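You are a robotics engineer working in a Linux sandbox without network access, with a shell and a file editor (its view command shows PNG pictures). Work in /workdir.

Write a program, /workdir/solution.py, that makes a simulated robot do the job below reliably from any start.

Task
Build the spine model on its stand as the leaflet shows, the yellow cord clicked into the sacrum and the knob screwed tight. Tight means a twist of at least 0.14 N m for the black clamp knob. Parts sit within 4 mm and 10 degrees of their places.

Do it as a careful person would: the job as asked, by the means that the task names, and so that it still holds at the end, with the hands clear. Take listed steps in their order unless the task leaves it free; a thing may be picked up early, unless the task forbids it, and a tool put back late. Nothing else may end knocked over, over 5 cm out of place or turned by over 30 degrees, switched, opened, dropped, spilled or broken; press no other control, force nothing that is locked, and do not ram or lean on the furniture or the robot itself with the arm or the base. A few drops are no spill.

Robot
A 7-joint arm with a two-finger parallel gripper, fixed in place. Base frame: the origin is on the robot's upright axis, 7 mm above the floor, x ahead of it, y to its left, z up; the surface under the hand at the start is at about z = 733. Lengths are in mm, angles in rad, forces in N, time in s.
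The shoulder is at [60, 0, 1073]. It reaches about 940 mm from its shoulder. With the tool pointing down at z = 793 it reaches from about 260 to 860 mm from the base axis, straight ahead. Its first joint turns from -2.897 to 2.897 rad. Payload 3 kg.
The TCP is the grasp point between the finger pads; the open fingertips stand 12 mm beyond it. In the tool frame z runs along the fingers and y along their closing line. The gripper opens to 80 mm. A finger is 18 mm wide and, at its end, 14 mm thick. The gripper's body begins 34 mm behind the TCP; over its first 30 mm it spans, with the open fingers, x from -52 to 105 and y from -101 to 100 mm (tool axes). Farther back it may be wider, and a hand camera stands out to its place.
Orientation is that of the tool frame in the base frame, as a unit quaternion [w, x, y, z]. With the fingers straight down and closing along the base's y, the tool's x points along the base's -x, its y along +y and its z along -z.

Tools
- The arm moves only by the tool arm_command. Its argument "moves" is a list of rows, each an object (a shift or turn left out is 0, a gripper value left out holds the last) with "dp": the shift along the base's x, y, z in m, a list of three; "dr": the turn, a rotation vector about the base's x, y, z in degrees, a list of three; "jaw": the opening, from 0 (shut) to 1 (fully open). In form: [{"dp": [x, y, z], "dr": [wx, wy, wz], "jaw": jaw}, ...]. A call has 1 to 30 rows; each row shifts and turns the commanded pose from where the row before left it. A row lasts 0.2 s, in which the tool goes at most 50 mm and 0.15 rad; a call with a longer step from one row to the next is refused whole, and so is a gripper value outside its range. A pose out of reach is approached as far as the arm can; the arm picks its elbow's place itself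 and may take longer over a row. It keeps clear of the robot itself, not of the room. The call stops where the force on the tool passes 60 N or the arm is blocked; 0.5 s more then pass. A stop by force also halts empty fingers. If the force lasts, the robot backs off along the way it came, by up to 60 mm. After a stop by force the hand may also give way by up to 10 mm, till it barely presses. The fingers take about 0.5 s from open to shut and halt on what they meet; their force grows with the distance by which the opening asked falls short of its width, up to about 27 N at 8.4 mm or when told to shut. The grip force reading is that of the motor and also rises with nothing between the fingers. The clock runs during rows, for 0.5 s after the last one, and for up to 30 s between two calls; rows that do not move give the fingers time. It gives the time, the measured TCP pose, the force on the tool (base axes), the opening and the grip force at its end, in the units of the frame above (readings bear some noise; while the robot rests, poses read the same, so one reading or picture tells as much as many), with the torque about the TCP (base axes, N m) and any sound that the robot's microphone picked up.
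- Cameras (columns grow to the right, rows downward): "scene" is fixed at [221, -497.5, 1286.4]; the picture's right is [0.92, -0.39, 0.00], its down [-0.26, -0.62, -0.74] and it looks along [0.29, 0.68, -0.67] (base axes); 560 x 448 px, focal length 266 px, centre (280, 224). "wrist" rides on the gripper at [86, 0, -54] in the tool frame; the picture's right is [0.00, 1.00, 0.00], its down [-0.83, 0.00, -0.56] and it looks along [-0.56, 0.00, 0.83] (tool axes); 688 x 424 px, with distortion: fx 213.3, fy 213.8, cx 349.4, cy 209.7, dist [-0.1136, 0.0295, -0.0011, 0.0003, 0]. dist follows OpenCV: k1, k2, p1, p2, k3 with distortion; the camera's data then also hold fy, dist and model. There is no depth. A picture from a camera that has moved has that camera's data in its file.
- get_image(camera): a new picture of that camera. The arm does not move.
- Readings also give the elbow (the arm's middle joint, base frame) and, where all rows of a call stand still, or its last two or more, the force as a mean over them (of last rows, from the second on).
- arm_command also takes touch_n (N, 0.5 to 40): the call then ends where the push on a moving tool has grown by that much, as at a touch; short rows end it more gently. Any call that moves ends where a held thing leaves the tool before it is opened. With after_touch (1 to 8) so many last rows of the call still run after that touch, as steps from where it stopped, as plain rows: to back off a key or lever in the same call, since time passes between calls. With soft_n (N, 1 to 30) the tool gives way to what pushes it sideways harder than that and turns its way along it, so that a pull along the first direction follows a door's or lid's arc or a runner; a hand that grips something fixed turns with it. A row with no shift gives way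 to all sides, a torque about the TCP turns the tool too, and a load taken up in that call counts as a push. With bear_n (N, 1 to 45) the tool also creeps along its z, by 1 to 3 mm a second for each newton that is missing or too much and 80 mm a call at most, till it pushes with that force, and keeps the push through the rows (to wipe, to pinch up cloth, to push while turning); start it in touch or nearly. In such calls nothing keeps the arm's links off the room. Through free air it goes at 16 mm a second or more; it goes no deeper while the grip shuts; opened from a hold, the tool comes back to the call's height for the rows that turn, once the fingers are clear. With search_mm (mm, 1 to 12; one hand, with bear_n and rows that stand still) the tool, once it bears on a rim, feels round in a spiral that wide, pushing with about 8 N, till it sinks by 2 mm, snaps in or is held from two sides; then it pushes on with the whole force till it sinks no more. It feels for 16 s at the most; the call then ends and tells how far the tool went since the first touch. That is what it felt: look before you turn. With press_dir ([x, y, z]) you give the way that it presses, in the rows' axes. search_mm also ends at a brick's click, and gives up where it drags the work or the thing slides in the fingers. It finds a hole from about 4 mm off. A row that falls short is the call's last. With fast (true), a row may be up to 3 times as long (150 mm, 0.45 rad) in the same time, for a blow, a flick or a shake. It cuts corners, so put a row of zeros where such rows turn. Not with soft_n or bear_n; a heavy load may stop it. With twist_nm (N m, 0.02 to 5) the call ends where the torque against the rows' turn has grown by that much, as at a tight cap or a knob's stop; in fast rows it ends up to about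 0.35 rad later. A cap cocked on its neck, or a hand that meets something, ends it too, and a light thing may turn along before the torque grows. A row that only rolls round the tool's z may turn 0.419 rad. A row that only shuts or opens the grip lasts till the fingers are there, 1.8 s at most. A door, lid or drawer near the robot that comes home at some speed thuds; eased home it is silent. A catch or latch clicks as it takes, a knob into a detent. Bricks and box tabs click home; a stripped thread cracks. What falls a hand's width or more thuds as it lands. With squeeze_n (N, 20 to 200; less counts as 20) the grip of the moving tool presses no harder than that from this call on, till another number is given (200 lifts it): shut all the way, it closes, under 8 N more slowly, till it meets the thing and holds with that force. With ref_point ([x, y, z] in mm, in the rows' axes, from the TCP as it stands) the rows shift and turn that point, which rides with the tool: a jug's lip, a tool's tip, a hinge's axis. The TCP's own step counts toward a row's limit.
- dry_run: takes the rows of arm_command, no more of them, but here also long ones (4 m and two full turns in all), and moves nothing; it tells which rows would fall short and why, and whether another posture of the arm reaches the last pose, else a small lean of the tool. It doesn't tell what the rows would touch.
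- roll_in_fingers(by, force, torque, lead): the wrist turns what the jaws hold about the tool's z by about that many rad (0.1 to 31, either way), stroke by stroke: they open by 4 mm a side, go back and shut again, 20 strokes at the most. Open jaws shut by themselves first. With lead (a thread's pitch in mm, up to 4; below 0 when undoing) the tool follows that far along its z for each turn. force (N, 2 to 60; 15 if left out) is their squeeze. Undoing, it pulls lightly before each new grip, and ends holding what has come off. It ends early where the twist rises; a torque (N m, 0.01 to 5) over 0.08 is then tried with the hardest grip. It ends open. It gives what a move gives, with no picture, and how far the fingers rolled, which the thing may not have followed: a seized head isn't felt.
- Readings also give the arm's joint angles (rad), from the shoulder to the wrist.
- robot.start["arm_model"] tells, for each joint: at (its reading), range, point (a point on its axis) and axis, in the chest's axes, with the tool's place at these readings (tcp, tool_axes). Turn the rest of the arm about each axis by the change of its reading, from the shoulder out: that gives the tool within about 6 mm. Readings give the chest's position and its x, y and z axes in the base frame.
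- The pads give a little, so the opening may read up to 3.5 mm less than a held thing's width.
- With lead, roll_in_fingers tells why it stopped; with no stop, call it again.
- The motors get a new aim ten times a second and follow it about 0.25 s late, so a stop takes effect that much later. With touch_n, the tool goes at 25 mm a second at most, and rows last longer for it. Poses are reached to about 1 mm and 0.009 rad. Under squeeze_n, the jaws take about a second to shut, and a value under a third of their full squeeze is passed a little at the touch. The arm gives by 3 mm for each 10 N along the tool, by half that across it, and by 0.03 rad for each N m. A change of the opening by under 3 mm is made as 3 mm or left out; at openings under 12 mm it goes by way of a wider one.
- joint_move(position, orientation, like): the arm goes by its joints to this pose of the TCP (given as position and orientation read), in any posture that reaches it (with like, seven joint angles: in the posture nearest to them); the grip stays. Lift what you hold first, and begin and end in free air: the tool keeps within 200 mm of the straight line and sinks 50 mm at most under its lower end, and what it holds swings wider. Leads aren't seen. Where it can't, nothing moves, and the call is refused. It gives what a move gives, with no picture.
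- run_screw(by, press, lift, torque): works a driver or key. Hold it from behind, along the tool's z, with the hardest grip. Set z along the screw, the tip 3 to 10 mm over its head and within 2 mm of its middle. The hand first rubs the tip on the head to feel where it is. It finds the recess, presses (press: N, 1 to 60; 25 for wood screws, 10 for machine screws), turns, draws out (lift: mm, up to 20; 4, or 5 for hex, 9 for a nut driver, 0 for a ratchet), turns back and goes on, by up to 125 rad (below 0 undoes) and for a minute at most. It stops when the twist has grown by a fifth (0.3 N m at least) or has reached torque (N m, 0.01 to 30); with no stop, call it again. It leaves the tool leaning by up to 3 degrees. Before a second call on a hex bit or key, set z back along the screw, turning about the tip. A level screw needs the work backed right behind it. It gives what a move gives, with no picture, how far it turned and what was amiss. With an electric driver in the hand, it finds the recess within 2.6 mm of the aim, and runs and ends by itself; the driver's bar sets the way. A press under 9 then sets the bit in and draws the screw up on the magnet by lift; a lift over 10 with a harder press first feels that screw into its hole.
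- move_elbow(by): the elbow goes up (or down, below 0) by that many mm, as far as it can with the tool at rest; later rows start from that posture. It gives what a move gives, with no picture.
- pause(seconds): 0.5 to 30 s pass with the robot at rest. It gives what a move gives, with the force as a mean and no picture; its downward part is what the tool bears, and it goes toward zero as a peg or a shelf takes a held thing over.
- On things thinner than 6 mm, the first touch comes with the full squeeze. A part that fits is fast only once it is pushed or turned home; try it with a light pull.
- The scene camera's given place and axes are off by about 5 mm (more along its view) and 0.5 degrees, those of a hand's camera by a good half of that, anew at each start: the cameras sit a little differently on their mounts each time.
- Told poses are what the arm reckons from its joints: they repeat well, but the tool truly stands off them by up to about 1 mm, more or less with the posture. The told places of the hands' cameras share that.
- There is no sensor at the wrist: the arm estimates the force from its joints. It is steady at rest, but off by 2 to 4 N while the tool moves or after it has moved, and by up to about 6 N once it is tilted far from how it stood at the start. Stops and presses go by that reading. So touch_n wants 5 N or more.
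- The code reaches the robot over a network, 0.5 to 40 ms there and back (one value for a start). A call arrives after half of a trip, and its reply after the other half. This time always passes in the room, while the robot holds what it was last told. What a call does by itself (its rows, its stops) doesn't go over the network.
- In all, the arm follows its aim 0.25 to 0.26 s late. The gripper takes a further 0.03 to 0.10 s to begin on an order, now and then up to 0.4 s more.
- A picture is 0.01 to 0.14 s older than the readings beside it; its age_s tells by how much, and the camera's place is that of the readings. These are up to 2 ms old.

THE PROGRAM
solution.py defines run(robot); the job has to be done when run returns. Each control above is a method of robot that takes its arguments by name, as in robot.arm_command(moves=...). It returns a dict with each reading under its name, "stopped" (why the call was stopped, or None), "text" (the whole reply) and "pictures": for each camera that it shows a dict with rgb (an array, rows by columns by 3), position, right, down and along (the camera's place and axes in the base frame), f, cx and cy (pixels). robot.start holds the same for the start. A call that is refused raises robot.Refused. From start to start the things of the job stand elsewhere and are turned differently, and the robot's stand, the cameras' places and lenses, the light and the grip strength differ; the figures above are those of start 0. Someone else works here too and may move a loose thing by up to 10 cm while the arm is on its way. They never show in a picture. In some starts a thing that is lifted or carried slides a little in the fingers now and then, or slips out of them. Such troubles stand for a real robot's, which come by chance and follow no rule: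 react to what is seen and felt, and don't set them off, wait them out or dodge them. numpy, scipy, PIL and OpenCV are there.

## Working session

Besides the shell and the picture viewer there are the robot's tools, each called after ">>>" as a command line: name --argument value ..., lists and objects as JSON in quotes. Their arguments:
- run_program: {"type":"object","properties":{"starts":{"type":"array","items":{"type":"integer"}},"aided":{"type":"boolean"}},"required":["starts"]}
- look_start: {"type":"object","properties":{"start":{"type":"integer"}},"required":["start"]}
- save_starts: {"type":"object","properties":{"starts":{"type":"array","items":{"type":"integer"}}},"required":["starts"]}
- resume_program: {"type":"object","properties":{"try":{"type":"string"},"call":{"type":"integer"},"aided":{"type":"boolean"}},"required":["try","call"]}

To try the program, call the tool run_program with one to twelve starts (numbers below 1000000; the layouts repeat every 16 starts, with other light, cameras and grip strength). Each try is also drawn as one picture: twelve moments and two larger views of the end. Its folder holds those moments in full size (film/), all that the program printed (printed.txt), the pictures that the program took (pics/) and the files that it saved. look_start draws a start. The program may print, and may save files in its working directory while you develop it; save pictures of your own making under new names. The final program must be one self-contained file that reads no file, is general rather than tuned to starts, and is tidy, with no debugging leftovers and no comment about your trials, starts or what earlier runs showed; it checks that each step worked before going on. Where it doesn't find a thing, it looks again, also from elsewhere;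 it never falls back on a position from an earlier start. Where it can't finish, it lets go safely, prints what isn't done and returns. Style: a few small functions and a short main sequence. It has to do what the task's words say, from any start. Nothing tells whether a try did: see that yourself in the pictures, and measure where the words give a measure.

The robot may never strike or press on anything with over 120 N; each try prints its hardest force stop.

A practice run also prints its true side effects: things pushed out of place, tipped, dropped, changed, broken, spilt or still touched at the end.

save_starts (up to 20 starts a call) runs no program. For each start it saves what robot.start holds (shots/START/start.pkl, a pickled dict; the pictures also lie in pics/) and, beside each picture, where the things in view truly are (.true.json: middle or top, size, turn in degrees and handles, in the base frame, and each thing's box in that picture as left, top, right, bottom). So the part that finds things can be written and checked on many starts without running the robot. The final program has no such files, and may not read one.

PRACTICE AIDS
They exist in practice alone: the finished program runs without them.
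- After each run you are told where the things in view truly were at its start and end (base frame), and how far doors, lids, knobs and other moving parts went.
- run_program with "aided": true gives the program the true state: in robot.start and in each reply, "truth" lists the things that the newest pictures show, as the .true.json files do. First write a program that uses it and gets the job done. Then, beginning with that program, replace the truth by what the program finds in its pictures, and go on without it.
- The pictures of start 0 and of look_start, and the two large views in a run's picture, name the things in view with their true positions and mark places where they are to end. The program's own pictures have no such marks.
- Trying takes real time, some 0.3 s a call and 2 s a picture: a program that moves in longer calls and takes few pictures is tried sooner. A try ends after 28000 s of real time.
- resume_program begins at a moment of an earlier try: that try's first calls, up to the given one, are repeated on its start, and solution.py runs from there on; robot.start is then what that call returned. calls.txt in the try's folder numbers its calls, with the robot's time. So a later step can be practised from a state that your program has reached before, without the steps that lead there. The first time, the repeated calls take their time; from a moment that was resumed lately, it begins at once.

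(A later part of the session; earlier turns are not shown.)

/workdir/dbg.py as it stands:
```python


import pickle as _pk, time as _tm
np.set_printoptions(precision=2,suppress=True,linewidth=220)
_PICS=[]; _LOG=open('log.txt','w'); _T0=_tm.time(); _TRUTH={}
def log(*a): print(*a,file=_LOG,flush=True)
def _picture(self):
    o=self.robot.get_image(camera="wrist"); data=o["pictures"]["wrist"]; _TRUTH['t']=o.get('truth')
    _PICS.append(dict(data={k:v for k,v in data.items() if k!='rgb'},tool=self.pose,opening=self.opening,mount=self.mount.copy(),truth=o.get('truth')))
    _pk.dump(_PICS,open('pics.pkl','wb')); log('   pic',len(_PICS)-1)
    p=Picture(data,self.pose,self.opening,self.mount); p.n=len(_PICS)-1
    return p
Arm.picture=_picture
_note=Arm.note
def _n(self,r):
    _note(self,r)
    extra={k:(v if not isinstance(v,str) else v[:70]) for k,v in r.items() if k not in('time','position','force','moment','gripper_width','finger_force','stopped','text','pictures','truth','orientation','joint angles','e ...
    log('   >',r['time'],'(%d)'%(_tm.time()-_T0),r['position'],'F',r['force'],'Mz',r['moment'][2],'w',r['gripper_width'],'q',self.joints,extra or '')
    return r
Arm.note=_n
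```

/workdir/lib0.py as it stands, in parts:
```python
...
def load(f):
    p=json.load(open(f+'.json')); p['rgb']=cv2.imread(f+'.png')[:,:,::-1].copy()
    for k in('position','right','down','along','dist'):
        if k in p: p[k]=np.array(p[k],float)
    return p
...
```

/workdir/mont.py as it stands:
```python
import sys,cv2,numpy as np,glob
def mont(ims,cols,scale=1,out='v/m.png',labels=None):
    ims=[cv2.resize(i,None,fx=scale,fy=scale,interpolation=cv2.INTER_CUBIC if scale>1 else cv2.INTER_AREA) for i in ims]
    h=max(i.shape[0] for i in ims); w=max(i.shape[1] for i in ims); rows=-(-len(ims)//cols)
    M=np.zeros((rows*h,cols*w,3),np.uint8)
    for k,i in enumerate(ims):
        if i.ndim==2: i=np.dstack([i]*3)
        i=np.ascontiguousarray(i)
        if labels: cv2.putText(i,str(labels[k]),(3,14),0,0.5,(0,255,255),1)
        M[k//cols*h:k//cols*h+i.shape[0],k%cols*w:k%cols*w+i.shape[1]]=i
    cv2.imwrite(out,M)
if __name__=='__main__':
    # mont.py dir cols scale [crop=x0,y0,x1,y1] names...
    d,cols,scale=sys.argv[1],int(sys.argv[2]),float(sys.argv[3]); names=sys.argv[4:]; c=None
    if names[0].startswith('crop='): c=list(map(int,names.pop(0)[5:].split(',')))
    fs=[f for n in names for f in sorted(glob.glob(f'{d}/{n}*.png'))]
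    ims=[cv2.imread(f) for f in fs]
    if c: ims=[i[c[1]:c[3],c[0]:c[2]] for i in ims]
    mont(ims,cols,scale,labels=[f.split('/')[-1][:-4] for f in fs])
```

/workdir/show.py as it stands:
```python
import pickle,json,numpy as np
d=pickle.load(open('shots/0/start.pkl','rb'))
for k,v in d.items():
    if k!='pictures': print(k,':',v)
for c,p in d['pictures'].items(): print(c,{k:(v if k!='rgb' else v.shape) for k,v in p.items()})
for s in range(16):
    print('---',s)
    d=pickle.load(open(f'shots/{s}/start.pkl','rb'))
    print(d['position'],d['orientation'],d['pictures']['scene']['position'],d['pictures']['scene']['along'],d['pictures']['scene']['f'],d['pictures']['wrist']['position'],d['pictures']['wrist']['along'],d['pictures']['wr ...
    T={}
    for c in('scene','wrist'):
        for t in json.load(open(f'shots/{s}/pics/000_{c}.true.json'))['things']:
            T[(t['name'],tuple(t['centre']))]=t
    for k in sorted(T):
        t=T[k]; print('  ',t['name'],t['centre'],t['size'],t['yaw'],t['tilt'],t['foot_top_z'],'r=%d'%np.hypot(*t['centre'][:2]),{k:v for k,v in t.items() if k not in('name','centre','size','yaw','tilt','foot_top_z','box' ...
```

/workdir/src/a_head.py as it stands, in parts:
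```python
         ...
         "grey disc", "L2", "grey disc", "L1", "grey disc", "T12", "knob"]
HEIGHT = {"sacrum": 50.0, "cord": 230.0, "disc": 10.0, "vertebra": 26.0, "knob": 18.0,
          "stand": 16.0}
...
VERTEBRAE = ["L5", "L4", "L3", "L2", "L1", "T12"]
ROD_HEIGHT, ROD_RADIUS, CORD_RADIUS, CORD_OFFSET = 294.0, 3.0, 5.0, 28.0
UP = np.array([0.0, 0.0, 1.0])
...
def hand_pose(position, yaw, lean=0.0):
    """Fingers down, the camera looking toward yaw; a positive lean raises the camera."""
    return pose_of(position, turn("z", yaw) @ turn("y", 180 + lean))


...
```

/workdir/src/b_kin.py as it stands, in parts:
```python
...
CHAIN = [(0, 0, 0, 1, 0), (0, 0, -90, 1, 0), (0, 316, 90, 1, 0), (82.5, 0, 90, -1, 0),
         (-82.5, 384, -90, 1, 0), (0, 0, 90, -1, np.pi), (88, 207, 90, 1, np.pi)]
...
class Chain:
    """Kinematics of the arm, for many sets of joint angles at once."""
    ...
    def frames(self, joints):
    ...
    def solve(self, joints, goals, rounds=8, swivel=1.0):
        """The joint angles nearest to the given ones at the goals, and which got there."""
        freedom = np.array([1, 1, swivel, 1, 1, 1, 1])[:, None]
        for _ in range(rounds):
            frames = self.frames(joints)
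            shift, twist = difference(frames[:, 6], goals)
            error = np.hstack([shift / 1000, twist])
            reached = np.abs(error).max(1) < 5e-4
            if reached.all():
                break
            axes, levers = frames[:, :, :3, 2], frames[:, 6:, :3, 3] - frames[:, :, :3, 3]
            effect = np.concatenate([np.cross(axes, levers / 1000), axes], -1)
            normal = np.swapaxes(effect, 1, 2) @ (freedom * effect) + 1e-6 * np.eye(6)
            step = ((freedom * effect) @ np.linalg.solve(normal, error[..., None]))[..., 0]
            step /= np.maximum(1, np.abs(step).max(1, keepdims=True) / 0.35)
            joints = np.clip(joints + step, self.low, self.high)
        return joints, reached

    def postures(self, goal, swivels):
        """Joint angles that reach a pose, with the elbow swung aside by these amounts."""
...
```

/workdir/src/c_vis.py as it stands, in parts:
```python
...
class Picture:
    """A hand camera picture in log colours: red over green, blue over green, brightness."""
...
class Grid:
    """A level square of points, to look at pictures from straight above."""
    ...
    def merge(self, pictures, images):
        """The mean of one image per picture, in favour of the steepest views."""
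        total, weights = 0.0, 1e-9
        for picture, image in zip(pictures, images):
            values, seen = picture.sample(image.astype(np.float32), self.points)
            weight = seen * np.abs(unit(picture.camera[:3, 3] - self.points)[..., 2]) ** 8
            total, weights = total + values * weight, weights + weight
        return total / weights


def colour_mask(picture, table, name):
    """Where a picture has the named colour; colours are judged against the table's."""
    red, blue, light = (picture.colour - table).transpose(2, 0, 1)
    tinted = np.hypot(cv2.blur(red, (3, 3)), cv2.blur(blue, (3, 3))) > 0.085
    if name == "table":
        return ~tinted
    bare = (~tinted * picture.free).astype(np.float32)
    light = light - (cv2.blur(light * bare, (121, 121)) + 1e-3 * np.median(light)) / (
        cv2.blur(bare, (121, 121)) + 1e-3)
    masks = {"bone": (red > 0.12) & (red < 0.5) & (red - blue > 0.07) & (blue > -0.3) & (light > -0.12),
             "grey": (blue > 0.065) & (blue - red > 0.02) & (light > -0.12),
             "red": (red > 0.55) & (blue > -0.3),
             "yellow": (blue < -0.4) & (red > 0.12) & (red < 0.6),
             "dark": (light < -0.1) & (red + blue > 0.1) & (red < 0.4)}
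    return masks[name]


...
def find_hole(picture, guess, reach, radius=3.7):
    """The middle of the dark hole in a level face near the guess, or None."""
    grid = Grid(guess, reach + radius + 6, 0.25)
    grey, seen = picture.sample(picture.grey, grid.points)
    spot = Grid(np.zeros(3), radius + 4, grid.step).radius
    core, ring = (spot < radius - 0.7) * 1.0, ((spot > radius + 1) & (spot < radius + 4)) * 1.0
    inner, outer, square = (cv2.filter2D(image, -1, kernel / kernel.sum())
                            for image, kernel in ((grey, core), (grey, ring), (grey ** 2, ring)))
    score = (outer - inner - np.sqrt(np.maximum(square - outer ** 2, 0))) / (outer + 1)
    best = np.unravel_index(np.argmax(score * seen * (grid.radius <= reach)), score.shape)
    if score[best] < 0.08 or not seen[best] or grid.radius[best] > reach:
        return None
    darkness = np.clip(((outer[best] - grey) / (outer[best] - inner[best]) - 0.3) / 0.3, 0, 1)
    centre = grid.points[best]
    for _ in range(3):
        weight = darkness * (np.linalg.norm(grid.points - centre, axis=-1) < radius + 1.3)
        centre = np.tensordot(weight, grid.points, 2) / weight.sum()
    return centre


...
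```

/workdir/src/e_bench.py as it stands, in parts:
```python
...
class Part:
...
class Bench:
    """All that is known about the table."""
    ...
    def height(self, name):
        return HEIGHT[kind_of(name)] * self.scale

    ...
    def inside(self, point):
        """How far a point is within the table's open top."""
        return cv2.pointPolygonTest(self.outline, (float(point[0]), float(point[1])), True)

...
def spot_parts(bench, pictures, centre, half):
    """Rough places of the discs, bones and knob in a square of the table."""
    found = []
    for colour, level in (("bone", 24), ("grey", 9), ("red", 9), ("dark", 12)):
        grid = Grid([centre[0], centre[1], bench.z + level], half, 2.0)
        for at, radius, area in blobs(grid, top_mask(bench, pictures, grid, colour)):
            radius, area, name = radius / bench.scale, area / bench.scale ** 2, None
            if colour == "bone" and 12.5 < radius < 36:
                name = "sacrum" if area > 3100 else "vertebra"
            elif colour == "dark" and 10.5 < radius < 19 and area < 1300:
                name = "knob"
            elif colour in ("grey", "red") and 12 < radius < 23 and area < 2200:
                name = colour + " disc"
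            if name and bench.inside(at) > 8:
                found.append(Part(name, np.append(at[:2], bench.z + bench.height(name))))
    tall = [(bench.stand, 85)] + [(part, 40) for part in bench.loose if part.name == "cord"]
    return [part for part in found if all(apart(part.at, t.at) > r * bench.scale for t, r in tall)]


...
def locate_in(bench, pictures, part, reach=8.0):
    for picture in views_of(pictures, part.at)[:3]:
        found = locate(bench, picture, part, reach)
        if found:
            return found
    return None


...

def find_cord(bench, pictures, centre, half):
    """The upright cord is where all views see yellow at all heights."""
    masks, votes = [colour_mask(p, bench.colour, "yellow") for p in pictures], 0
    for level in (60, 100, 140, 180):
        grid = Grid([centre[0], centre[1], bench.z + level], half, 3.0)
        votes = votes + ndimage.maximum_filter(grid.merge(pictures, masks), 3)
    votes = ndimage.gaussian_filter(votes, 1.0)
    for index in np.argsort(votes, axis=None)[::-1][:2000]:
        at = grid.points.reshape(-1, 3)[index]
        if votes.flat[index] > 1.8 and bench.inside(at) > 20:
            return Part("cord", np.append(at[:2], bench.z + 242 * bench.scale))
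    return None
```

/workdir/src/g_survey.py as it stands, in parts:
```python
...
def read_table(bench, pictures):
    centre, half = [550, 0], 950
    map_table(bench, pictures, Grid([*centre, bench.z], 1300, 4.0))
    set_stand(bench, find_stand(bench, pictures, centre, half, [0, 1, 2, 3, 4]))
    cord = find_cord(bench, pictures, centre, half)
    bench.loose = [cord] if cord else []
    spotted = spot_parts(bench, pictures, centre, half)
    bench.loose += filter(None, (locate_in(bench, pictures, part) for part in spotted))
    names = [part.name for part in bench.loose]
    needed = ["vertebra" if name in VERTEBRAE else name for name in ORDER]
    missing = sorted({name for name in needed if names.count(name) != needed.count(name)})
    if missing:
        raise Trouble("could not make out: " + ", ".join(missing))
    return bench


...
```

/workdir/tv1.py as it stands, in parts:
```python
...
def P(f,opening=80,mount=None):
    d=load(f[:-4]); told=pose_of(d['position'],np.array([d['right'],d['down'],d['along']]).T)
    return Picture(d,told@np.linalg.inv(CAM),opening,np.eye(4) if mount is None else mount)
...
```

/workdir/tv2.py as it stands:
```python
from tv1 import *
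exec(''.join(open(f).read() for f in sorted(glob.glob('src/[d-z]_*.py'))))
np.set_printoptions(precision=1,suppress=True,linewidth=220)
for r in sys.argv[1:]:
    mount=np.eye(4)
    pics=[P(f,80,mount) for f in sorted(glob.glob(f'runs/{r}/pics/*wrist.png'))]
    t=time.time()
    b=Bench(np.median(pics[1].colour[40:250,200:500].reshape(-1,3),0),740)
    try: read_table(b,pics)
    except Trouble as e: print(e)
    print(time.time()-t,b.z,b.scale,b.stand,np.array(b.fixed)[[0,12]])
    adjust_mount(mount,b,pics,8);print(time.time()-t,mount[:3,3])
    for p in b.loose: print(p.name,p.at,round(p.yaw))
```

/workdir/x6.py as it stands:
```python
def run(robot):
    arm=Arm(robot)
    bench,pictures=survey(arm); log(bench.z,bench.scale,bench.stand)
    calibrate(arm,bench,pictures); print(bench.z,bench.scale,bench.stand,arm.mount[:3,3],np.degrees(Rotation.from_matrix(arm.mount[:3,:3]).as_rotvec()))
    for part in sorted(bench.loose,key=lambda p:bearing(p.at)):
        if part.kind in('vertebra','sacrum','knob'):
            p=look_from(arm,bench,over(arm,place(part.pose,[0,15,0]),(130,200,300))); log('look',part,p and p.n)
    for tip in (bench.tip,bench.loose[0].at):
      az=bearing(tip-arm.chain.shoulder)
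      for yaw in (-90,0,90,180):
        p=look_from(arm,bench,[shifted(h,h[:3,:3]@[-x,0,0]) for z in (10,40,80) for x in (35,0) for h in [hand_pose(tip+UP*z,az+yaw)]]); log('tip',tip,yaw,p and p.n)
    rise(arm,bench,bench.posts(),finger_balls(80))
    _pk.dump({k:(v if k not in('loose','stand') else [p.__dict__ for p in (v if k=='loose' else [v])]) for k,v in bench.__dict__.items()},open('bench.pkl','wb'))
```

View /workdir/start0/pics/000_wrist.png

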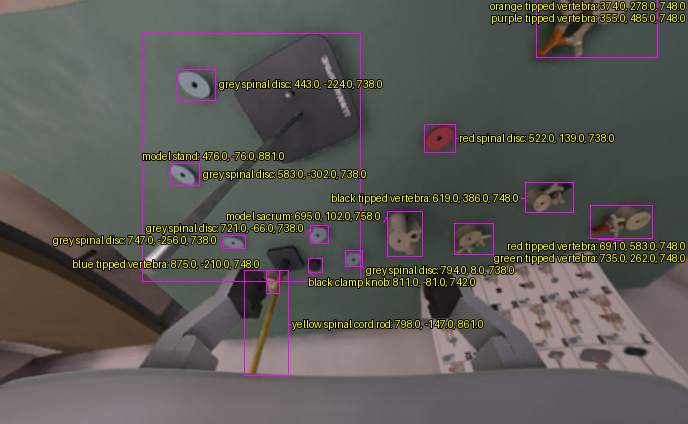

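```bash
cd /workdir && ls runs runs/008_start3/pics && python mont.py runs/008_start3/pics 2 1.0 00*wrist && python show.py | sed -n 1,200p | grep -i -A0 knob | head -20
```

```text
runs:
002_start1
003_start1
004_start1
005_start1
006_start1
008_start0
008_start3

runs/008_start3/pics:
000_scene.json
000_scene.png
000_wrist.json
000_wrist.png
003_wrist.json
003_wrist.png
006_wrist.json
006_wrist.png
008_wrist.json
008_wrist.png
010_wrist.json
010_wrist.png
013_wrist.json
013_wrist.png
   black clamp knob [811.0, -81.0, 742.0] [28.0, 28.0, 18.0] -99.0 0 [733.0, 751.0] r=815 
--
   black clamp knob [472.0, -164.0, 752.0] [27.0, 27.0, 18.0] 179.0 0 [743.0, 761.0] r=499 
--
   black clamp knob [634.0, -108.0, 754.0] [28.0, 28.0, 18.0] 164.0 0 [745.0, 763.0] r=643 
--
   black clamp knob [910.0, -102.0, 748.0] [28.0, 28.0, 18.0] -90.0 0 [739.0, 757.0] r=915 
--
   black clamp knob [470.0, -300.0, 751.0] [29.0, 29.0, 18.0] 100.0 0 [742.0, 760.0] r=557 
--
   black clamp knob [690.0, -350.0, 751.0] [29.0, 29.0, 19.0] -65.0 0 [741.0, 760.0] r=773 
--
   black clamp knob [569.0, -98.0, 749.0] [28.0, 28.0, 18.0] 34.0 0 [740.0, 758.0] r=577 
--
   black clamp knob [697.0, -495.0, 758.0] [30.0, 30.0, 19.0] -171.0 0 [748.0, 768.0] r=854 
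--
   black clamp knob [428.0, -49.0, 751.0] [27.0, 27.0, 18.0] 100.0 0 [743.0, 760.0] r=430 
--
   black clamp knob [686.0, 457.0, 743.0] [29.0, 29.0, 18.0] 113.0 0 [734.0, 752.0] r=824 
```

View /workdir/v/m.png

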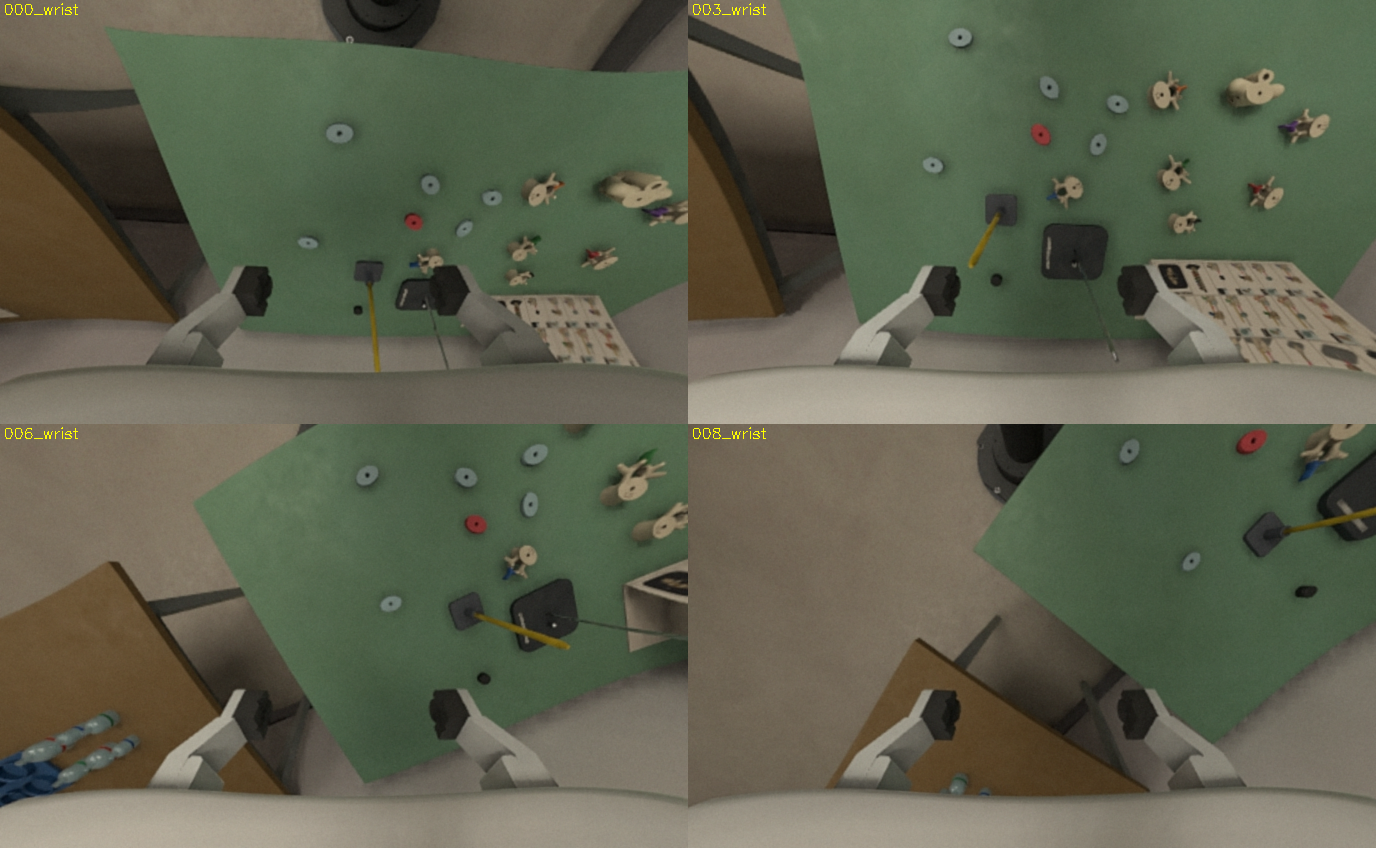

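```bash
cd /workdir && python - <<'E'
import re
s=open('src/c_vis.py').read()
s=s.replace('"dark": (light < -0.1) & (red + blue > 0.1) & (red < 0.4)}','"dark": (light < -0.1) & (red + blue - light > 0.32) & (red < 0.4)}')
open('src/c_vis.py','w').write(s)
E
python tv2.py 008_start0 008_start3; cat src/*.py dbg.py x6.py > solution.py
```

```text
could not make out: knob
4.2905449867248535 732.5383591567199 1.0014234207440809 Part(name='stand', at=array([484.9, -76. , 748.6]), yaw=np.float64(112.23996374827856)) [[887.7 218.3  25.  767.8]
 [810.1 573.9  25.  767.8]]
4.736578702926636 [ 2.   1.7 -0.1]
cord [ 796.  -153.   974.9] 0
vertebra [ 863.  -191.8  760.6] 205
sacrum [700.1  88.3 784.5] 25
vertebra [718.8 244.  760.1] -49
vertebra [357.5 291.6 759.4] 230
vertebra [632.2 363.  759.9] 29
vertebra [337.8 467.7 759.7] -48
vertebra [679.6 595.7 758.6] 219
grey disc [ 581.9 -303.7  744. ] 52
grey disc [ 746.1 -258.2  744.3] 83
grey disc [ 442.2 -225.9  743. ] 64
grey disc [721.1 -68.3 743.7] -33
grey disc [793.3   5.1 744.2] -23
red disc [522.6 137.2 743.8] -54
3.959578275680542 732.5205888159528 1.033525431300053 Part(name='stand', at=array([824.7,  88.6, 749.1]), yaw=np.float64(266.94977698803575)) [[883.  325.8  25.  767.8]
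 [904.  687.9  25.  767.8]]
4.433930158615112 [2.1 3.6 2.8]
cord [727.  -78.  982.6] 0
vertebra [676.4  81.6 762.5] 210
vertebra [489.7 251.6 762.3] 20
vertebra [659.8 295.1 762.7] 45
vertebra [762.  335.2 763.5] 9
sacrum [485.  438.4 786.8] 83
vertebra [699.9 568.  761.5] 151
vertebra [542.2 610.9 762.8] 174
grey disc [ 627.7 -220.7  746.5] 79
grey disc [ 384.  -143.5  745.8] -89
grey disc [478.9  28.4 746.6] 37
grey disc [588.4 132.2 746.1] -20
grey disc [507.5 168.1 746.1] 75
red disc [569.3  11.8 746.2] 43
knob [ 912.2 -103.4  751.1] 0
```

>>> run_program --starts '[0,3]' --aided true

```text
start 0: the program crashed; ended at 1 s after 2 calls; force stops 0; side effects: none; picture: runs/010_start0/film.png
truly, at the start (base frame, mm): model stand middle [476.0, -76.0, 881.0], turned 113.0 degrees; model sacrum middle [695.0, 102.0, 758.0], turned 25.0 degrees; grey spinal disc middle [583.0, -302.0, 738.0], turned 54.0 degrees; red tipped vertebra middle [691.0, 583.0, 748.0], turned -140.0 degrees; red spinal disc middle [522.0, 139.0, 738.0], turned 126.0 degrees; orange tipped vertebra middle [374.0, 278.0, 748.0], turned -131.0 degrees; grey spinal disc middle [747.0, -256.0, 738.0], turned 84.0 degrees; green tipped vertebra middle [735.0, 262.0, 748.0], turned -48.0 degrees; grey spinal disc middle [443.0, -224.0, 738.0], turned -115.0 degrees; blue tipped vertebra middle [875.0, -210.0, 748.0], turned -152.0 degrees; grey spinal disc middle [721.0, -66.0, 738.0], turned 148.0 degrees; purple tipped vertebra middle [355.0, 485.0, 748.0], turned -48.0 degrees; grey spinal disc middle [794.0, 8.0, 738.0], turned -26.0 degrees; black tipped vertebra middle [619.0, 386.0, 748.0], turned 32.0 degrees; yellow spinal cord rod middle [798.0, -147.0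, 861.0], turned 13.0 degrees; black clamp knob middle [811.0, -81.0, 742.0], turned -99.0 degrees
truly, at the end (base frame, mm): model stand middle [476.0, -76.0, 881.0], turned 113.0 degrees; model sacrum middle [695.0, 102.0, 758.0], turned 25.0 degrees; grey spinal disc middle [583.0, -302.0, 738.0], turned 54.0 degrees; red tipped vertebra middle [691.0, 583.0, 748.0], turned -140.0 degrees; red spinal disc middle [522.0, 139.0, 738.0], turned 126.0 degrees; orange tipped vertebra middle [374.0, 278.0, 748.0], turned -131.0 degrees; grey spinal disc middle [747.0, -256.0, 738.0], turned 84.0 degrees; green tipped vertebra middle [735.0, 262.0, 748.0], turned -48.0 degrees; grey spinal disc middle [443.0, -224.0, 738.0], turned -115.0 degrees; blue tipped vertebra middle [875.0, -210.0, 748.0], turned -152.0 degrees; grey spinal disc middle [721.0, -66.0, 738.0], turned 148.0 degrees; purple tipped vertebra middle [355.0, 485.0, 748.0], turned -48.0 degrees; grey spinal disc middle [794.0, 8.0, 738.0], turned -26.0 degrees; black tipped vertebra middle [619.0, 386.0, 748.0], turned 32.0 degrees; yellow spinal cord rod middle [798.0, -147.0, 861.0], turned 13.0 degrees; black clamp knob middle [811.0, -81.0, 742.0], turned -99.0 degrees
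Traceback (most recent call last):
  File "solution.py", line 942, in run
    bench,pictures=survey(arm); log(bench.z,bench.scale,bench.stand)
                   ~~~~~~^^^^^
  File "solution.py", line 844, in survey
    more, colour = overview(arm, guess + 390, radius)
                   ~~~~~~~~^^^^^^^^^^^^^^^^^^^^^^^^^^
  File "solution.py", line 827, in overview
    pictures = [shoot(0)]
                ~~~~~^^^
  File "solution.py", line 817, in shoot
    if not arm.swing(pose, arm.chain.postures(pose, [0])[0]):
                           ~~~~~~~~~~~~~~~~~~~~~~~~~~~~~^^^
IndexError: index 0 is out of bounds for axis 0 with size 0

start 3: the program crashed; ended at 1 s after 2 calls; force stops 0; side effects: none; picture: runs/010_start3/film.png
truly, at the start (base frame, mm): model stand middle [836.0, 88.0, 888.0], turned -93.0 degrees; model sacrum middle [473.0, 438.0, 764.0], turned 83.0 degrees; grey spinal disc middle [508.0, 166.0, 744.0], turned -106.0 degrees; red tipped vertebra middle [690.0, 544.0, 755.0], turned 150.0 degrees; red spinal disc middle [569.0, 10.0, 744.0], turned 42.0 degrees; orange tipped vertebra middle [482.0, 271.0, 755.0], turned 20.0 degrees; grey spinal disc middle [588.0, 130.0, 744.0], turned -18.0 degrees; green tipped vertebra middle [644.0, 309.0, 755.0], turned 45.0 degrees; grey spinal disc middle [627.0, -223.0, 744.0], turned 79.0 degrees; blue tipped vertebra middle [686.0, 58.0, 755.0], turned -154.0 degrees; grey spinal disc middle [478.0, 27.0, 744.0], turned 40.0 degrees; purple tipped vertebra middle [542.0, 585.0, 755.0], turned 177.0 degrees; grey spinal disc middle [383.0, -145.0, 744.0], turned -89.0 degrees; black tipped vertebra middle [761.0, 356.0, 755.0], turned 5.0 degrees; yellow spinal cord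 rod middle [729.0, -79.0, 868.0], turned -4.0 degrees; black clamp knob middle [910.0, -102.0, 748.0], turned -90.0 degrees
truly, at the end (base frame, mm): model stand middle [836.0, 88.0, 888.0], turned -93.0 degrees; model sacrum middle [473.0, 438.0, 764.0], turned 83.0 degrees; grey spinal disc middle [508.0, 166.0, 744.0], turned -106.0 degrees; red tipped vertebra middle [690.0, 544.0, 755.0], turned 150.0 degrees; red spinal disc middle [569.0, 10.0, 744.0], turned 42.0 degrees; orange tipped vertebra middle [482.0, 271.0, 755.0], turned 20.0 degrees; grey spinal disc middle [588.0, 130.0, 744.0], turned -18.0 degrees; green tipped vertebra middle [644.0, 309.0, 755.0], turned 45.0 degrees; grey spinal disc middle [627.0, -223.0, 744.0], turned 79.0 degrees; blue tipped vertebra middle [686.0, 58.0, 755.0], turned -154.0 degrees; grey spinal disc middle [478.0, 27.0, 744.0], turned 40.0 degrees; purple tipped vertebra middle [542.0, 585.0, 755.0], turned 177.0 degrees; grey spinal disc middle [383.0, -145.0, 744.0], turned -89.0 degrees; black tipped vertebra middle [761.0, 356.0, 755.0], turned 5.0 degrees; yellow spinal cord rod middle [729.0, -79.0, 868.0], turned -4.0 degrees; black clamp knob middle [910.0, -102.0, 748.0], turned -90.0 degrees
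Traceback (most recent call last):
  File "solution.py", line 942, in run
    bench,pictures=survey(arm); log(bench.z,bench.scale,bench.stand)
                   ~~~~~~^^^^^
  File "solution.py", line 844, in survey
    more, colour = overview(arm, guess + 390, radius)
                   ~~~~~~~~^^^^^^^^^^^^^^^^^^^^^^^^^^
  File "solution.py", line 827, in overview
    pictures = [shoot(0)]
                ~~~~~^^^
  File "solution.py", line 817, in shoot
    if not arm.swing(pose, arm.chain.postures(pose, [0])[0]):
                           ~~~~~~~~~~~~~~~~~~~~~~~~~~~~~^^^
IndexError: index 0 is out of bounds for axis 0 with size 0
```

```bash
cd /workdir && cat > base.py <<'E'
import glob,sys,time,pickle,json
exec(''.join(open(f).read() for f in sorted(glob.glob('src/*.py'))))
from mont import mont
np.set_printoptions(precision=2,suppress=True,linewidth=220)
def START(n): return pickle.load(open(f'shots/{n}/start.pkl','rb'))
E
cat > t1.py <<'E'
from base import *
s=START(0); ch=Chain(s); print(ch.low,ch.high,ch.shoulder); q=np.array([s['joint angles']]); print(q, ch.frames(q)[0,6], s['position'])
pose=hand_pose([660,0,1130],0,12); print(pose)
print(ch.postures(pose,[0]))
print(ch.solve(q,pose,25,0.0))
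print(ch.solve(np.array([[0,.5,0,1.7,0,.9,0]]),pose,25,0.0))
E
python t1.py; cat kin0.py | head -40
```

```text
[-2.8  -1.67 -2.8   0.56 -2.8  -0.52 -3.59] [2.8  1.67 2.8  2.98 2.8  3.06 2.02] [  60.1    0.  1073.1]
[[-0.   -0.2  -0.01  2.44  0.    0.9  -0.01]] [[  -1.      0.01    0.    517.7 ]
 [   0.01    1.      0.     -5.09]
 [  -0.      0.     -1.   1019.24]
 [   0.      0.      0.      1.  ]] [517.4, -4.8, 1019.2]
[[  -0.98    0.     -0.21  660.  ]
 [   0.      1.      0.      0.  ]
 [   0.21    0.     -0.98 1130.  ]
 [   0.      0.      0.      1.  ]]
[]
(array([[ 0.28, -0.24, -0.01,  2.98,  1.68,  0.32, -1.84]]), array([False]))
(array([[ 0.  , -1.67,  0.  ,  0.56, -0.  ,  2.72,  0.  ]]), array([False]))
from lib0 import *
DH=[(0,0,0),(0,0,-90),(0,316,90),(82.5,0,90),(-82.5,384,-90),(0,0,90),(88,207,90)]
def fk(q):
    q=np.array(q)*[1,1,1,-1,1,-1,1]+[0,0,0,0,0,np.pi,np.pi]
    T=np.eye(4);T[:3,3]=[60,0,1073.1]
    for (a,d,al),t in zip(DH,q):
        M=np.eye(4);M[:3,:3]=Rx(al)@Rz(np.degrees(t));M[:3,3]=V(a,0,0)+Rx(al)@V(0,0,d);T=T@M
    return T
for s in range(0,16,3):
    d=pickle.load(open(f'shots/{s}/start.pkl','rb'));T=fk(d['joint angles'])
    print(np.round(T[:3,3]-d['position'],1),np.round(np.degrees(Rot.from_matrix(T[:3,:3]@quat_R(d['orientation']).T).as_rotvec()),2),d['chest position'],d['arm_model']['point'][0])
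```

```bash
cd /workdir && python - <<'E'
s=open('src/b_kin.py').read()
s=s.replace("axes, levers = frames[:, :, :3, 2], frames[:, 6:, :3, 3] - frames[:, :, :3, 3]","axes, levers = frames[:, :, :3, 2] * signs, frames[:, 6:, :3, 3] - frames[:, :, :3, 3]")
s=s.replace("        freedom = np.array([1, 1, swivel, 1, 1, 1, 1])[:, None]\n","        freedom, signs = np.array([1, 1, swivel, 1, 1, 1, 1])[:, None], np.array(CHAIN)[:, 3:4]\n")
open('src/b_kin.py','w').write(s)
E
python t1.py | tail -4; cat > t2.py <<'E'
from base import *
from tv1 import P
ims=[]
for r in ('008_start0','008_start3'):
    pics=[P(f) for f in sorted(glob.glob(f'runs/{r}/pics/*wrist.png'))]
    table=np.median(pics[1].colour[40:250,200:500].reshape(-1,3),0)
    p=pics[1]; m=colour_mask(p,table,'dark')
    im=p.rgb[:,:,::-1].astype(np.uint8); ims.append(im[100:330,200:520]); ims.append((m*255).astype(np.uint8)[100:330,200:520])
mont(ims,2,2)
E
python t2.py
```

```text
 [   0.      0.      0.      1.  ]]
[[0.   0.27 0.   1.52 0.   1.56 0.  ]]
(array([[ 0.01,  0.27, -0.01,  1.52,  0.  ,  1.56, -0.  ]]), array([ True]))
(array([[0.  , 0.27, 0.  , 1.52, 0.  , 1.56, 0.  ]]), array([ True]))
```

View /workdir/v/m.png

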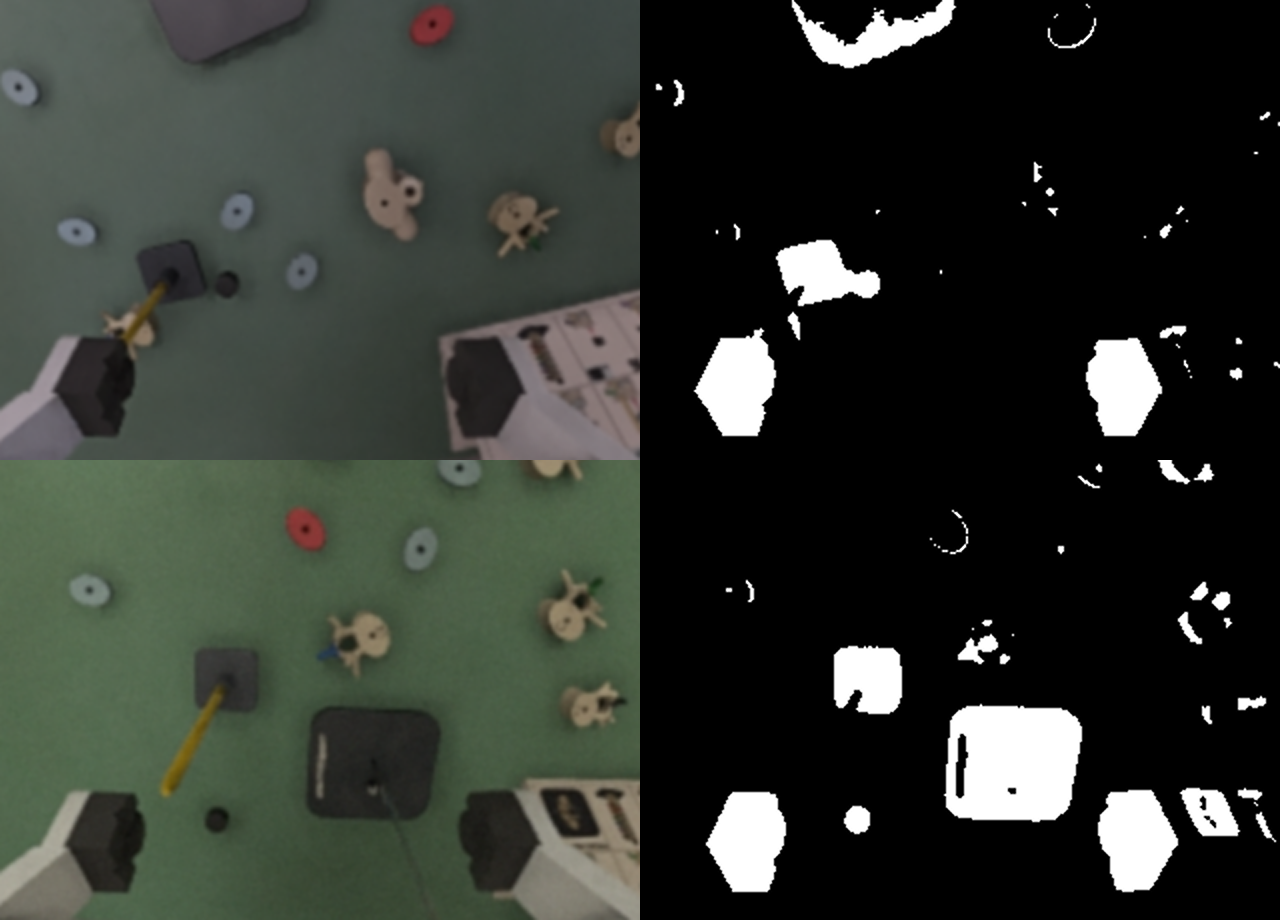

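```bash
cd /workdir && python - <<'E'
s=open('src/c_vis.py').read()
s=s.replace('''        return total / weights


def colour_mask''','''        return total / weights

    def ring_mean(self, values, inner, outer):
        """At each point, the mean of the values between two distances from it."""
        distance = Grid(np.zeros(3), outer, self.step).radius
        ring = (distance >= inner) & (distance < outer)
        return cv2.filter2D(values, -1, ring / ring.sum())


def colour_mask''')
s=s.replace('''    spot = Grid(np.zeros(3), radius + 4, grid.step).radius
    core, ring = (spot < radius - 0.7) * 1.0, ((spot > radius + 1) & (spot < radius + 4)) * 1.0
    inner, outer, square = (cv2.filter2D(image, -1, kernel / kernel.sum())
                            for image, kernel in ((grey, core), (grey, ring), (grey ** 2, ring)))
''','''    inner = grid.ring_mean(grey, 0, radius - 0.7)
    outer, square = (grid.ring_mean(image, radius + 1, radius + 4) for image in (grey, grey ** 2))
''')
s=s.replace('"dark": (light < -0.1) & (red + blue - light > 0.32) & (red < 0.4)}','"dark": (light < -0.15) & (red + blue - light > 0.35) & (red < 0.4)}')
open('src/c_vis.py','w').write(s)
s=open('src/e_bench.py').read()
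s=s.replace('''for colour, level in (("bone", 24), ("grey", 9), ("red", 9), ("dark", 12)):''','''for colour, level in (("bone", 24), ("grey", 9), ("red", 9)):''')
s=s.replace('''            elif colour == "dark" and 10.5 < radius < 19 and area < 1300:
                name = "knob"
            elif colour in ("grey", "red") and''','''            elif colour != "bone" and''')
s=s.replace('Rough places of the discs, bones and knob in','Rough places of the discs and bones in')
s=s[:s.index('def find_cord')]+'''def best_on_table(bench, grid, scores, least, name):
    """The named part at the best score on the table, or None."""
    for index in np.argsort(scores, axis=None)[::-1][:(scores > least).sum()]:
        at = grid.points.reshape(-1, 3)[index]
        if bench.inside(at) > 15:
            return Part(name, np.append(at[:2], bench.z + bench.height(name)))
    return None


def find_knob(bench, pictures, centre, half):
    grid = Grid([centre[0], centre[1], bench.z + 12], half, 2.0)
    dark, bare = (grid.merge(pictures, [colour_mask(p, bench.colour, name) for p in pictures])
                  for name in ("dark", "table"))
    scores = grid.ring_mean(dark, 0, 12) * grid.ring_mean(bare * (1 - dark), 20, 28)
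    return best_on_table(bench, grid, scores, 0.55, "knob")


def find_cord(bench, pictures, centre, half):
    """The upright cord is where all views see yellow at all heights."""
    masks, votes = [colour_mask(p, bench.colour, "yellow") for p in pictures], 0
    for level in (60, 100, 140, 180):
        grid = Grid([centre[0], centre[1], bench.z + level], half, 3.0)
        votes = votes + ndimage.maximum_filter(grid.merge(pictures, masks), 3)
    return best_on_table(bench, grid, ndimage.gaussian_filter(votes, 1.0), 1.8, "cord")


'''
open('src/e_bench.py','w').write(s)
s=open('src/a_head.py').read()
s=s.replace('"cord": 230.0','"cord": 242.0').replace("ROD_HEIGHT, ROD_RADIUS, CORD_RADIUS, CORD_OFFSET = 294.0, 3.0, 5.0, 28.0","ROD_HEIGHT, ROD_RADIUS = 294.0, 3.0\nCORD_LENGTH, CORD_RADIUS, CORD_OFFSET = 230.0, 5.0, 28.0")
open('src/a_head.py','w').write(s)
s=open('src/g_survey.py').read()
s=s.replace('''    spotted = spot_parts(bench, pictures, centre, half)
    bench.loose += filter(None, (locate_in(bench, pictures, part) for part in spotted))
''','''    spotted = spot_parts(bench, pictures, centre, half) + [find_knob(bench, pictures, centre, half)]
    bench.loose += filter(None, (part and locate_in(bench, pictures, part) for part in spotted))
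''')
open('src/g_survey.py','w').write(s)
E
python tv2.py 008_start0 008_start3 | grep -i -e knob -e could; cat src/*.py dbg.py x6.py > solution.py
```

```text
knob [808.9 -87.  750.6] 0
knob [ 912.2 -103.4  751.1] 0
```

>>> run_program --starts '[3]' --aided true

```text
start 3: the program ran to its end; ended at 123 s after 75 calls; force stops 0; side effects: none; picture: runs/011_start3/film.png
truly, at the start (base frame, mm): model stand middle [836.0, 88.0, 888.0], turned -93.0 degrees; model sacrum middle [473.0, 438.0, 764.0], turned 83.0 degrees; grey spinal disc middle [508.0, 166.0, 744.0], turned -106.0 degrees; red tipped vertebra middle [690.0, 544.0, 755.0], turned 150.0 degrees; red spinal disc middle [569.0, 10.0, 744.0], turned 42.0 degrees; orange tipped vertebra middle [482.0, 271.0, 755.0], turned 20.0 degrees; grey spinal disc middle [588.0, 130.0, 744.0], turned -18.0 degrees; green tipped vertebra middle [644.0, 309.0, 755.0], turned 45.0 degrees; grey spinal disc middle [627.0, -223.0, 744.0], turned 79.0 degrees; blue tipped vertebra middle [686.0, 58.0, 755.0], turned -154.0 degrees; grey spinal disc middle [478.0, 27.0, 744.0], turned 40.0 degrees; purple tipped vertebra middle [542.0, 585.0, 755.0], turned 177.0 degrees; grey spinal disc middle [383.0, -145.0, 744.0], turned -89.0 degrees; black tipped vertebra middle [761.0, 356.0, 755.0], turned 5.0 degrees; yellow spinal cord rod middle [729.0, -79.0, 868.0], turned -4.0 degrees; black clamp knob middle [910.0, -102.0, 748.0], turned -90.0 degrees
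truly, at the end (base frame, mm): model stand middle [836.0, 88.0, 888.0], turned -93.0 degrees; model sacrum middle [473.0, 438.0, 764.0], turned 83.0 degrees; grey spinal disc middle [508.0, 166.0, 744.0], turned -106.0 degrees; red tipped vertebra middle [690.0, 544.0, 755.0], turned 150.0 degrees; red spinal disc middle [569.0, 10.0, 744.0], turned 42.0 degrees; orange tipped vertebra middle [482.0, 271.0, 755.0], turned 20.0 degrees; grey spinal disc middle [588.0, 130.0, 744.0], turned -18.0 degrees; green tipped vertebra middle [644.0, 309.0, 755.0], turned 45.0 degrees; grey spinal disc middle [627.0, -223.0, 744.0], turned 79.0 degrees; blue tipped vertebra middle [686.0, 58.0, 755.0], turned -154.0 degrees; grey spinal disc middle [478.0, 27.0, 744.0], turned 40.0 degrees; purple tipped vertebra middle [542.0, 585.0, 755.0], turned 177.0 degrees; grey spinal disc middle [383.0, -145.0, 744.0], turned -89.0 degrees; black tipped vertebra middle [761.0, 356.0, 755.0], turned 5.0 degrees; yellow spinal cord rod middle [729.0, -79.0, 868.0], turned -4.0 degrees; black clamp knob middle [910.0, -102.0, 748.0], turned -90.0 degrees
731.7918208456497 1.053884161923332 Part(name='stand', at=array([826.67,  90.34, 748.65]), yaw=np.float64(266.34338843473836)) [-0.56  2.94 -0.27] [0.11 0.34 0.27]
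```

```bash
cd /workdir && cut -c1-170 runs/011_start3/log.txt | awk 'NR<=45 || /look|tip/' ; cat >> base.py <<'E'
def RUN(r):
    d=f'runs/{r}'; meta=pickle.load(open(d+'/pics.pkl','rb')); fs=sorted(glob.glob(d+'/pics/*wrist.png'),key=lambda f:int(f.split('/')[-1].split('_')[0]))[-len(meta):]
    mount=meta[-1]['mount'].copy(); pics=[]
    for k,(m,f) in enumerate(zip(meta,fs)):
        data=dict(m['data']); data['rgb']=cv2.imread(f)[:,:,::-1]
        p=Picture(data,m['tool'],m['opening'],mount); p.n=k; p.truth=m['truth']; p.file=f; pics.append(p)
    return pics
def BENCH(r):
    d=pickle.load(open(f'runs/{r}/bench.pkl','rb')); d['loose']=[Part(**p) for p in d['loose']]; d['stand']=Part(**d['stand'][0]); return Bench(**d)
def bgr(p): return np.ascontiguousarray(np.asarray(p.data['rgb'])[:,:,::-1])
E
python - <<'E'
from base import *
ps=RUN('011_start3'); mont([bgr(p) for p in ps[6:18]],3,0.7,labels=range(6,18))
E
```

```text
   > 0.0 (0) [376.4, -129.0, 1051.6] F [0.0, 0.0, 0.0] Mz 0.0 w 80.0 q [-0.36 -0.64 -0.02  2.72 -0.02  1.05 -0.38] 
   > 0.9 (0) [376.2, -129.1, 1129.7] F [1.5, -1.5, -2.0] Mz 0.18 w 80.0 q [-0.36 -0.69 -0.02  2.56 -0.02  1.27 -0.37] 
   pic 0
   > 3.4 (2) [659.8, -0.1, 1129.8] F [2.0, -1.0, 0.1] Mz 0.13 w 80.0 q [-0.01  0.27  0.01  1.52 -0.01  1.56  0.  ] 
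   pic 1
   > 4.7 (3) [623.6, -206.0, 1130.6] F [1.1, -0.1, -1.2] Mz 0.13 w 80.0 q [-0.34  0.27 -0.01  1.52  0.01  1.56 -0.  ] 
   pic 2
   > 6.8 (4) [520.5, -384.4, 1130.6] F [2.2, -0.3, -0.4] Mz 0.12 w 80.0 q [-0.67  0.27 -0.03  1.52  0.01  1.56 -0.  ] 
   pic 3
   > 10.1 (7) [624.1, 204.4, 1130.1] F [1.2, 0.0, 1.0] Mz 0.18 w 80.0 q [ 0.34  0.27  0.01  1.52 -0.01  1.56  0.  ] 
   pic 4
   > 11.4 (8) [519.3, 385.1, 1129.8] F [1.7, -1.4, -0.7] Mz 0.06 w 80.0 q [ 0.69  0.27  0.01  1.52 -0.    1.56  0.  ] 
   pic 5
   > 12.9 (9) [359.7, 518.9, 1129.2] F [0.9, 0.3, -0.1] Mz 0.05 w 80.0 q [ 1.04  0.27  0.01  1.52 -0.    1.56  0.  ] 
   pic 6
733.1076044541749 1.0345213803405588 Part(name='stand', at=array([823.81,  87.74, 749.66]), yaw=np.float64(266.6852679735013))
   > 23.4 (20) [508.3, 164.7, 789.9] F [0.3, -0.2, -0.6] Mz 0.15 w 80.0 q [ 0.73  0.4  -0.32  2.44  0.38  0.34  1.38] 
   pic 7
   > 26.4 (22) [507.4, 163.8, 789.0] F [1.5, -0.8, 0.6] Mz 0.19 w 80.0 q [ 0.38  0.38 -0.03  2.46  0.02  0.3   0.08] 
   pic 8
   > 27.8 (23) [506.4, 163.4, 788.4] F [1.3, -1.4, 1.4] Mz 0.11 w 80.0 q [ 0.35  0.55 -0.    2.05  0.    1.06 -0.  ] 
   pic 9
   > 30.8 (25) [506.2, 163.4, 788.2] F [0.9, -0.1, 0.5] Mz 0.15 w 80.0 q [ 0.04  0.39  0.26  2.45 -0.31  0.33 -1.35] 
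   pic 10
   > 33.8 (28) [506.6, 163.7, 788.4] F [1.8, -1.3, -0.1] Mz 0.16 w 80.0 q [-0.27  0.45  0.53  2.42 -0.63  0.39 -2.69] 
   pic 11
   > 36.8 (30) [506.8, 163.0, 1094.6] F [1.0, 0.5, -1.9] Mz 0.1 w 80.0 q [-0.46 -0.33  0.74  2.26  0.24  1.13 -3.33] 
   > 40.2 (32) [507.6, 163.3, 1094.0] F [2.5, 0.5, -0.2] Mz 0.06 w 80.0 q [-1.79  0.79  2.11  2.57 -0.82  0.64 -2.96] 
   > 42.9 (33) [506.0, 164.3, 788.5] F [2.1, 0.6, -1.0] Mz 0.1 w 80.0 q [-0.01  0.52  0.18  2.64 -0.39 -0.49 -3.31] 
   pic 12
   > 47.7 (38) [506.0, 164.4, 1098.0] F [1.1, 0.2, -0.6] Mz 0.22 w 80.0 q [-1.76  0.83  2.1   2.57 -0.88  0.69 -2.91] 
   > 52.4 (41) [874.9, -40.5, 1098.3] F [-1.3, -0.7, -0.6] Mz 0.09 w 80.0 q [ 0.14  0.89 -0.3   0.74 -0.03  1.29 -2.27] 
   > 54.7 (42) [875.0, -40.5, 801.7] F [0.9, -0.8, 0.1] Mz 0.06 w 80.0 q [ 0.16  1.16 -0.29  1.03 -0.03  0.76 -2.16] 
   pic 13
look Part(name='knob', at=array([ 913.92, -103.77,  751.73]), yaw=0.0) 13
   > 57.2 (44) [875.1, -40.5, 1098.7] F [1.2, -0.4, -0.2] Mz 0.09 w 80.0 q [ 0.14  0.91 -0.3   0.71 -0.04  1.32 -2.26] 
   > 60.2 (46) [633.6, 106.0, 1098.2] F [1.1, -0.2, 1.0] Mz 0.17 w 80.0 q [ 0.14 -0.02  0.11  2.09 -0.36  0.89 -2.01] 
   > 62.3 (47) [634.4, 106.5, 815.2] F [0.9, -0.9, -0.5] Mz 0.03 w 80.0 q [ 0.15  0.49  0.02  2.16 -0.83  0.37 -1.52] 
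   pic 14
look Part(name='vertebra', at=array([676.29,  80.79, 764.8 ]), yaw=np.float64(204.40566166544158)) 14
   > 64.5 (49) [700.8, 369.1, 815.7] F [0.7, 0.5, 0.9] Mz 0.02 w 80.0 q [ 0.35  0.86  0.24  1.53 -0.74  0.65 -1.76] 
   pic 15
look Part(name='vertebra', at=array([762.33, 334.13, 766.39]), yaw=np.float64(6.642294436663505)) 15
   > 66.0 (50) [590.1, 322.5, 815.7] F [0.6, 0.7, -0.9] Mz 0.09 w 80.0 q [ 0.37  0.57  0.18  2.03 -0.89  0.46 -1.52] 
   pic 16
look Part(name='vertebra', at=array([659.62, 293.85, 765.8 ]), yaw=np.float64(45.137796967477044)) 16
look Part(name='vertebra', at=array([489.53, 250.93, 765.52]), yaw=np.float64(19.644662596121734)) 17
look Part(name='vertebra', at=array([699.61, 564.31, 768.11]), yaw=np.float64(151.81726911916334)) 18
look Part(name='sacrum', at=array([484.95, 437.11, 791.05]), yaw=np.float64(83.19858794973433)) 19
look Part(name='vertebra', at=array([542.52, 608.01, 769.17]), yaw=np.float64(180.2431388280926)) 20
tip [ 826.67   90.34 1041.63] -90 21
tip [ 826.67   90.34 1041.63] 0 22
tip [ 826.67   90.34 1041.63] 90 23
tip [ 826.67   90.34 1041.63] 180 24
tip [727.   -78.   983.46] -90 25
tip [727.   -78.   983.46] 0 26
tip [727.   -78.   983.46] 90 27
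tip [727.   -78.   983.46] 180 28
```

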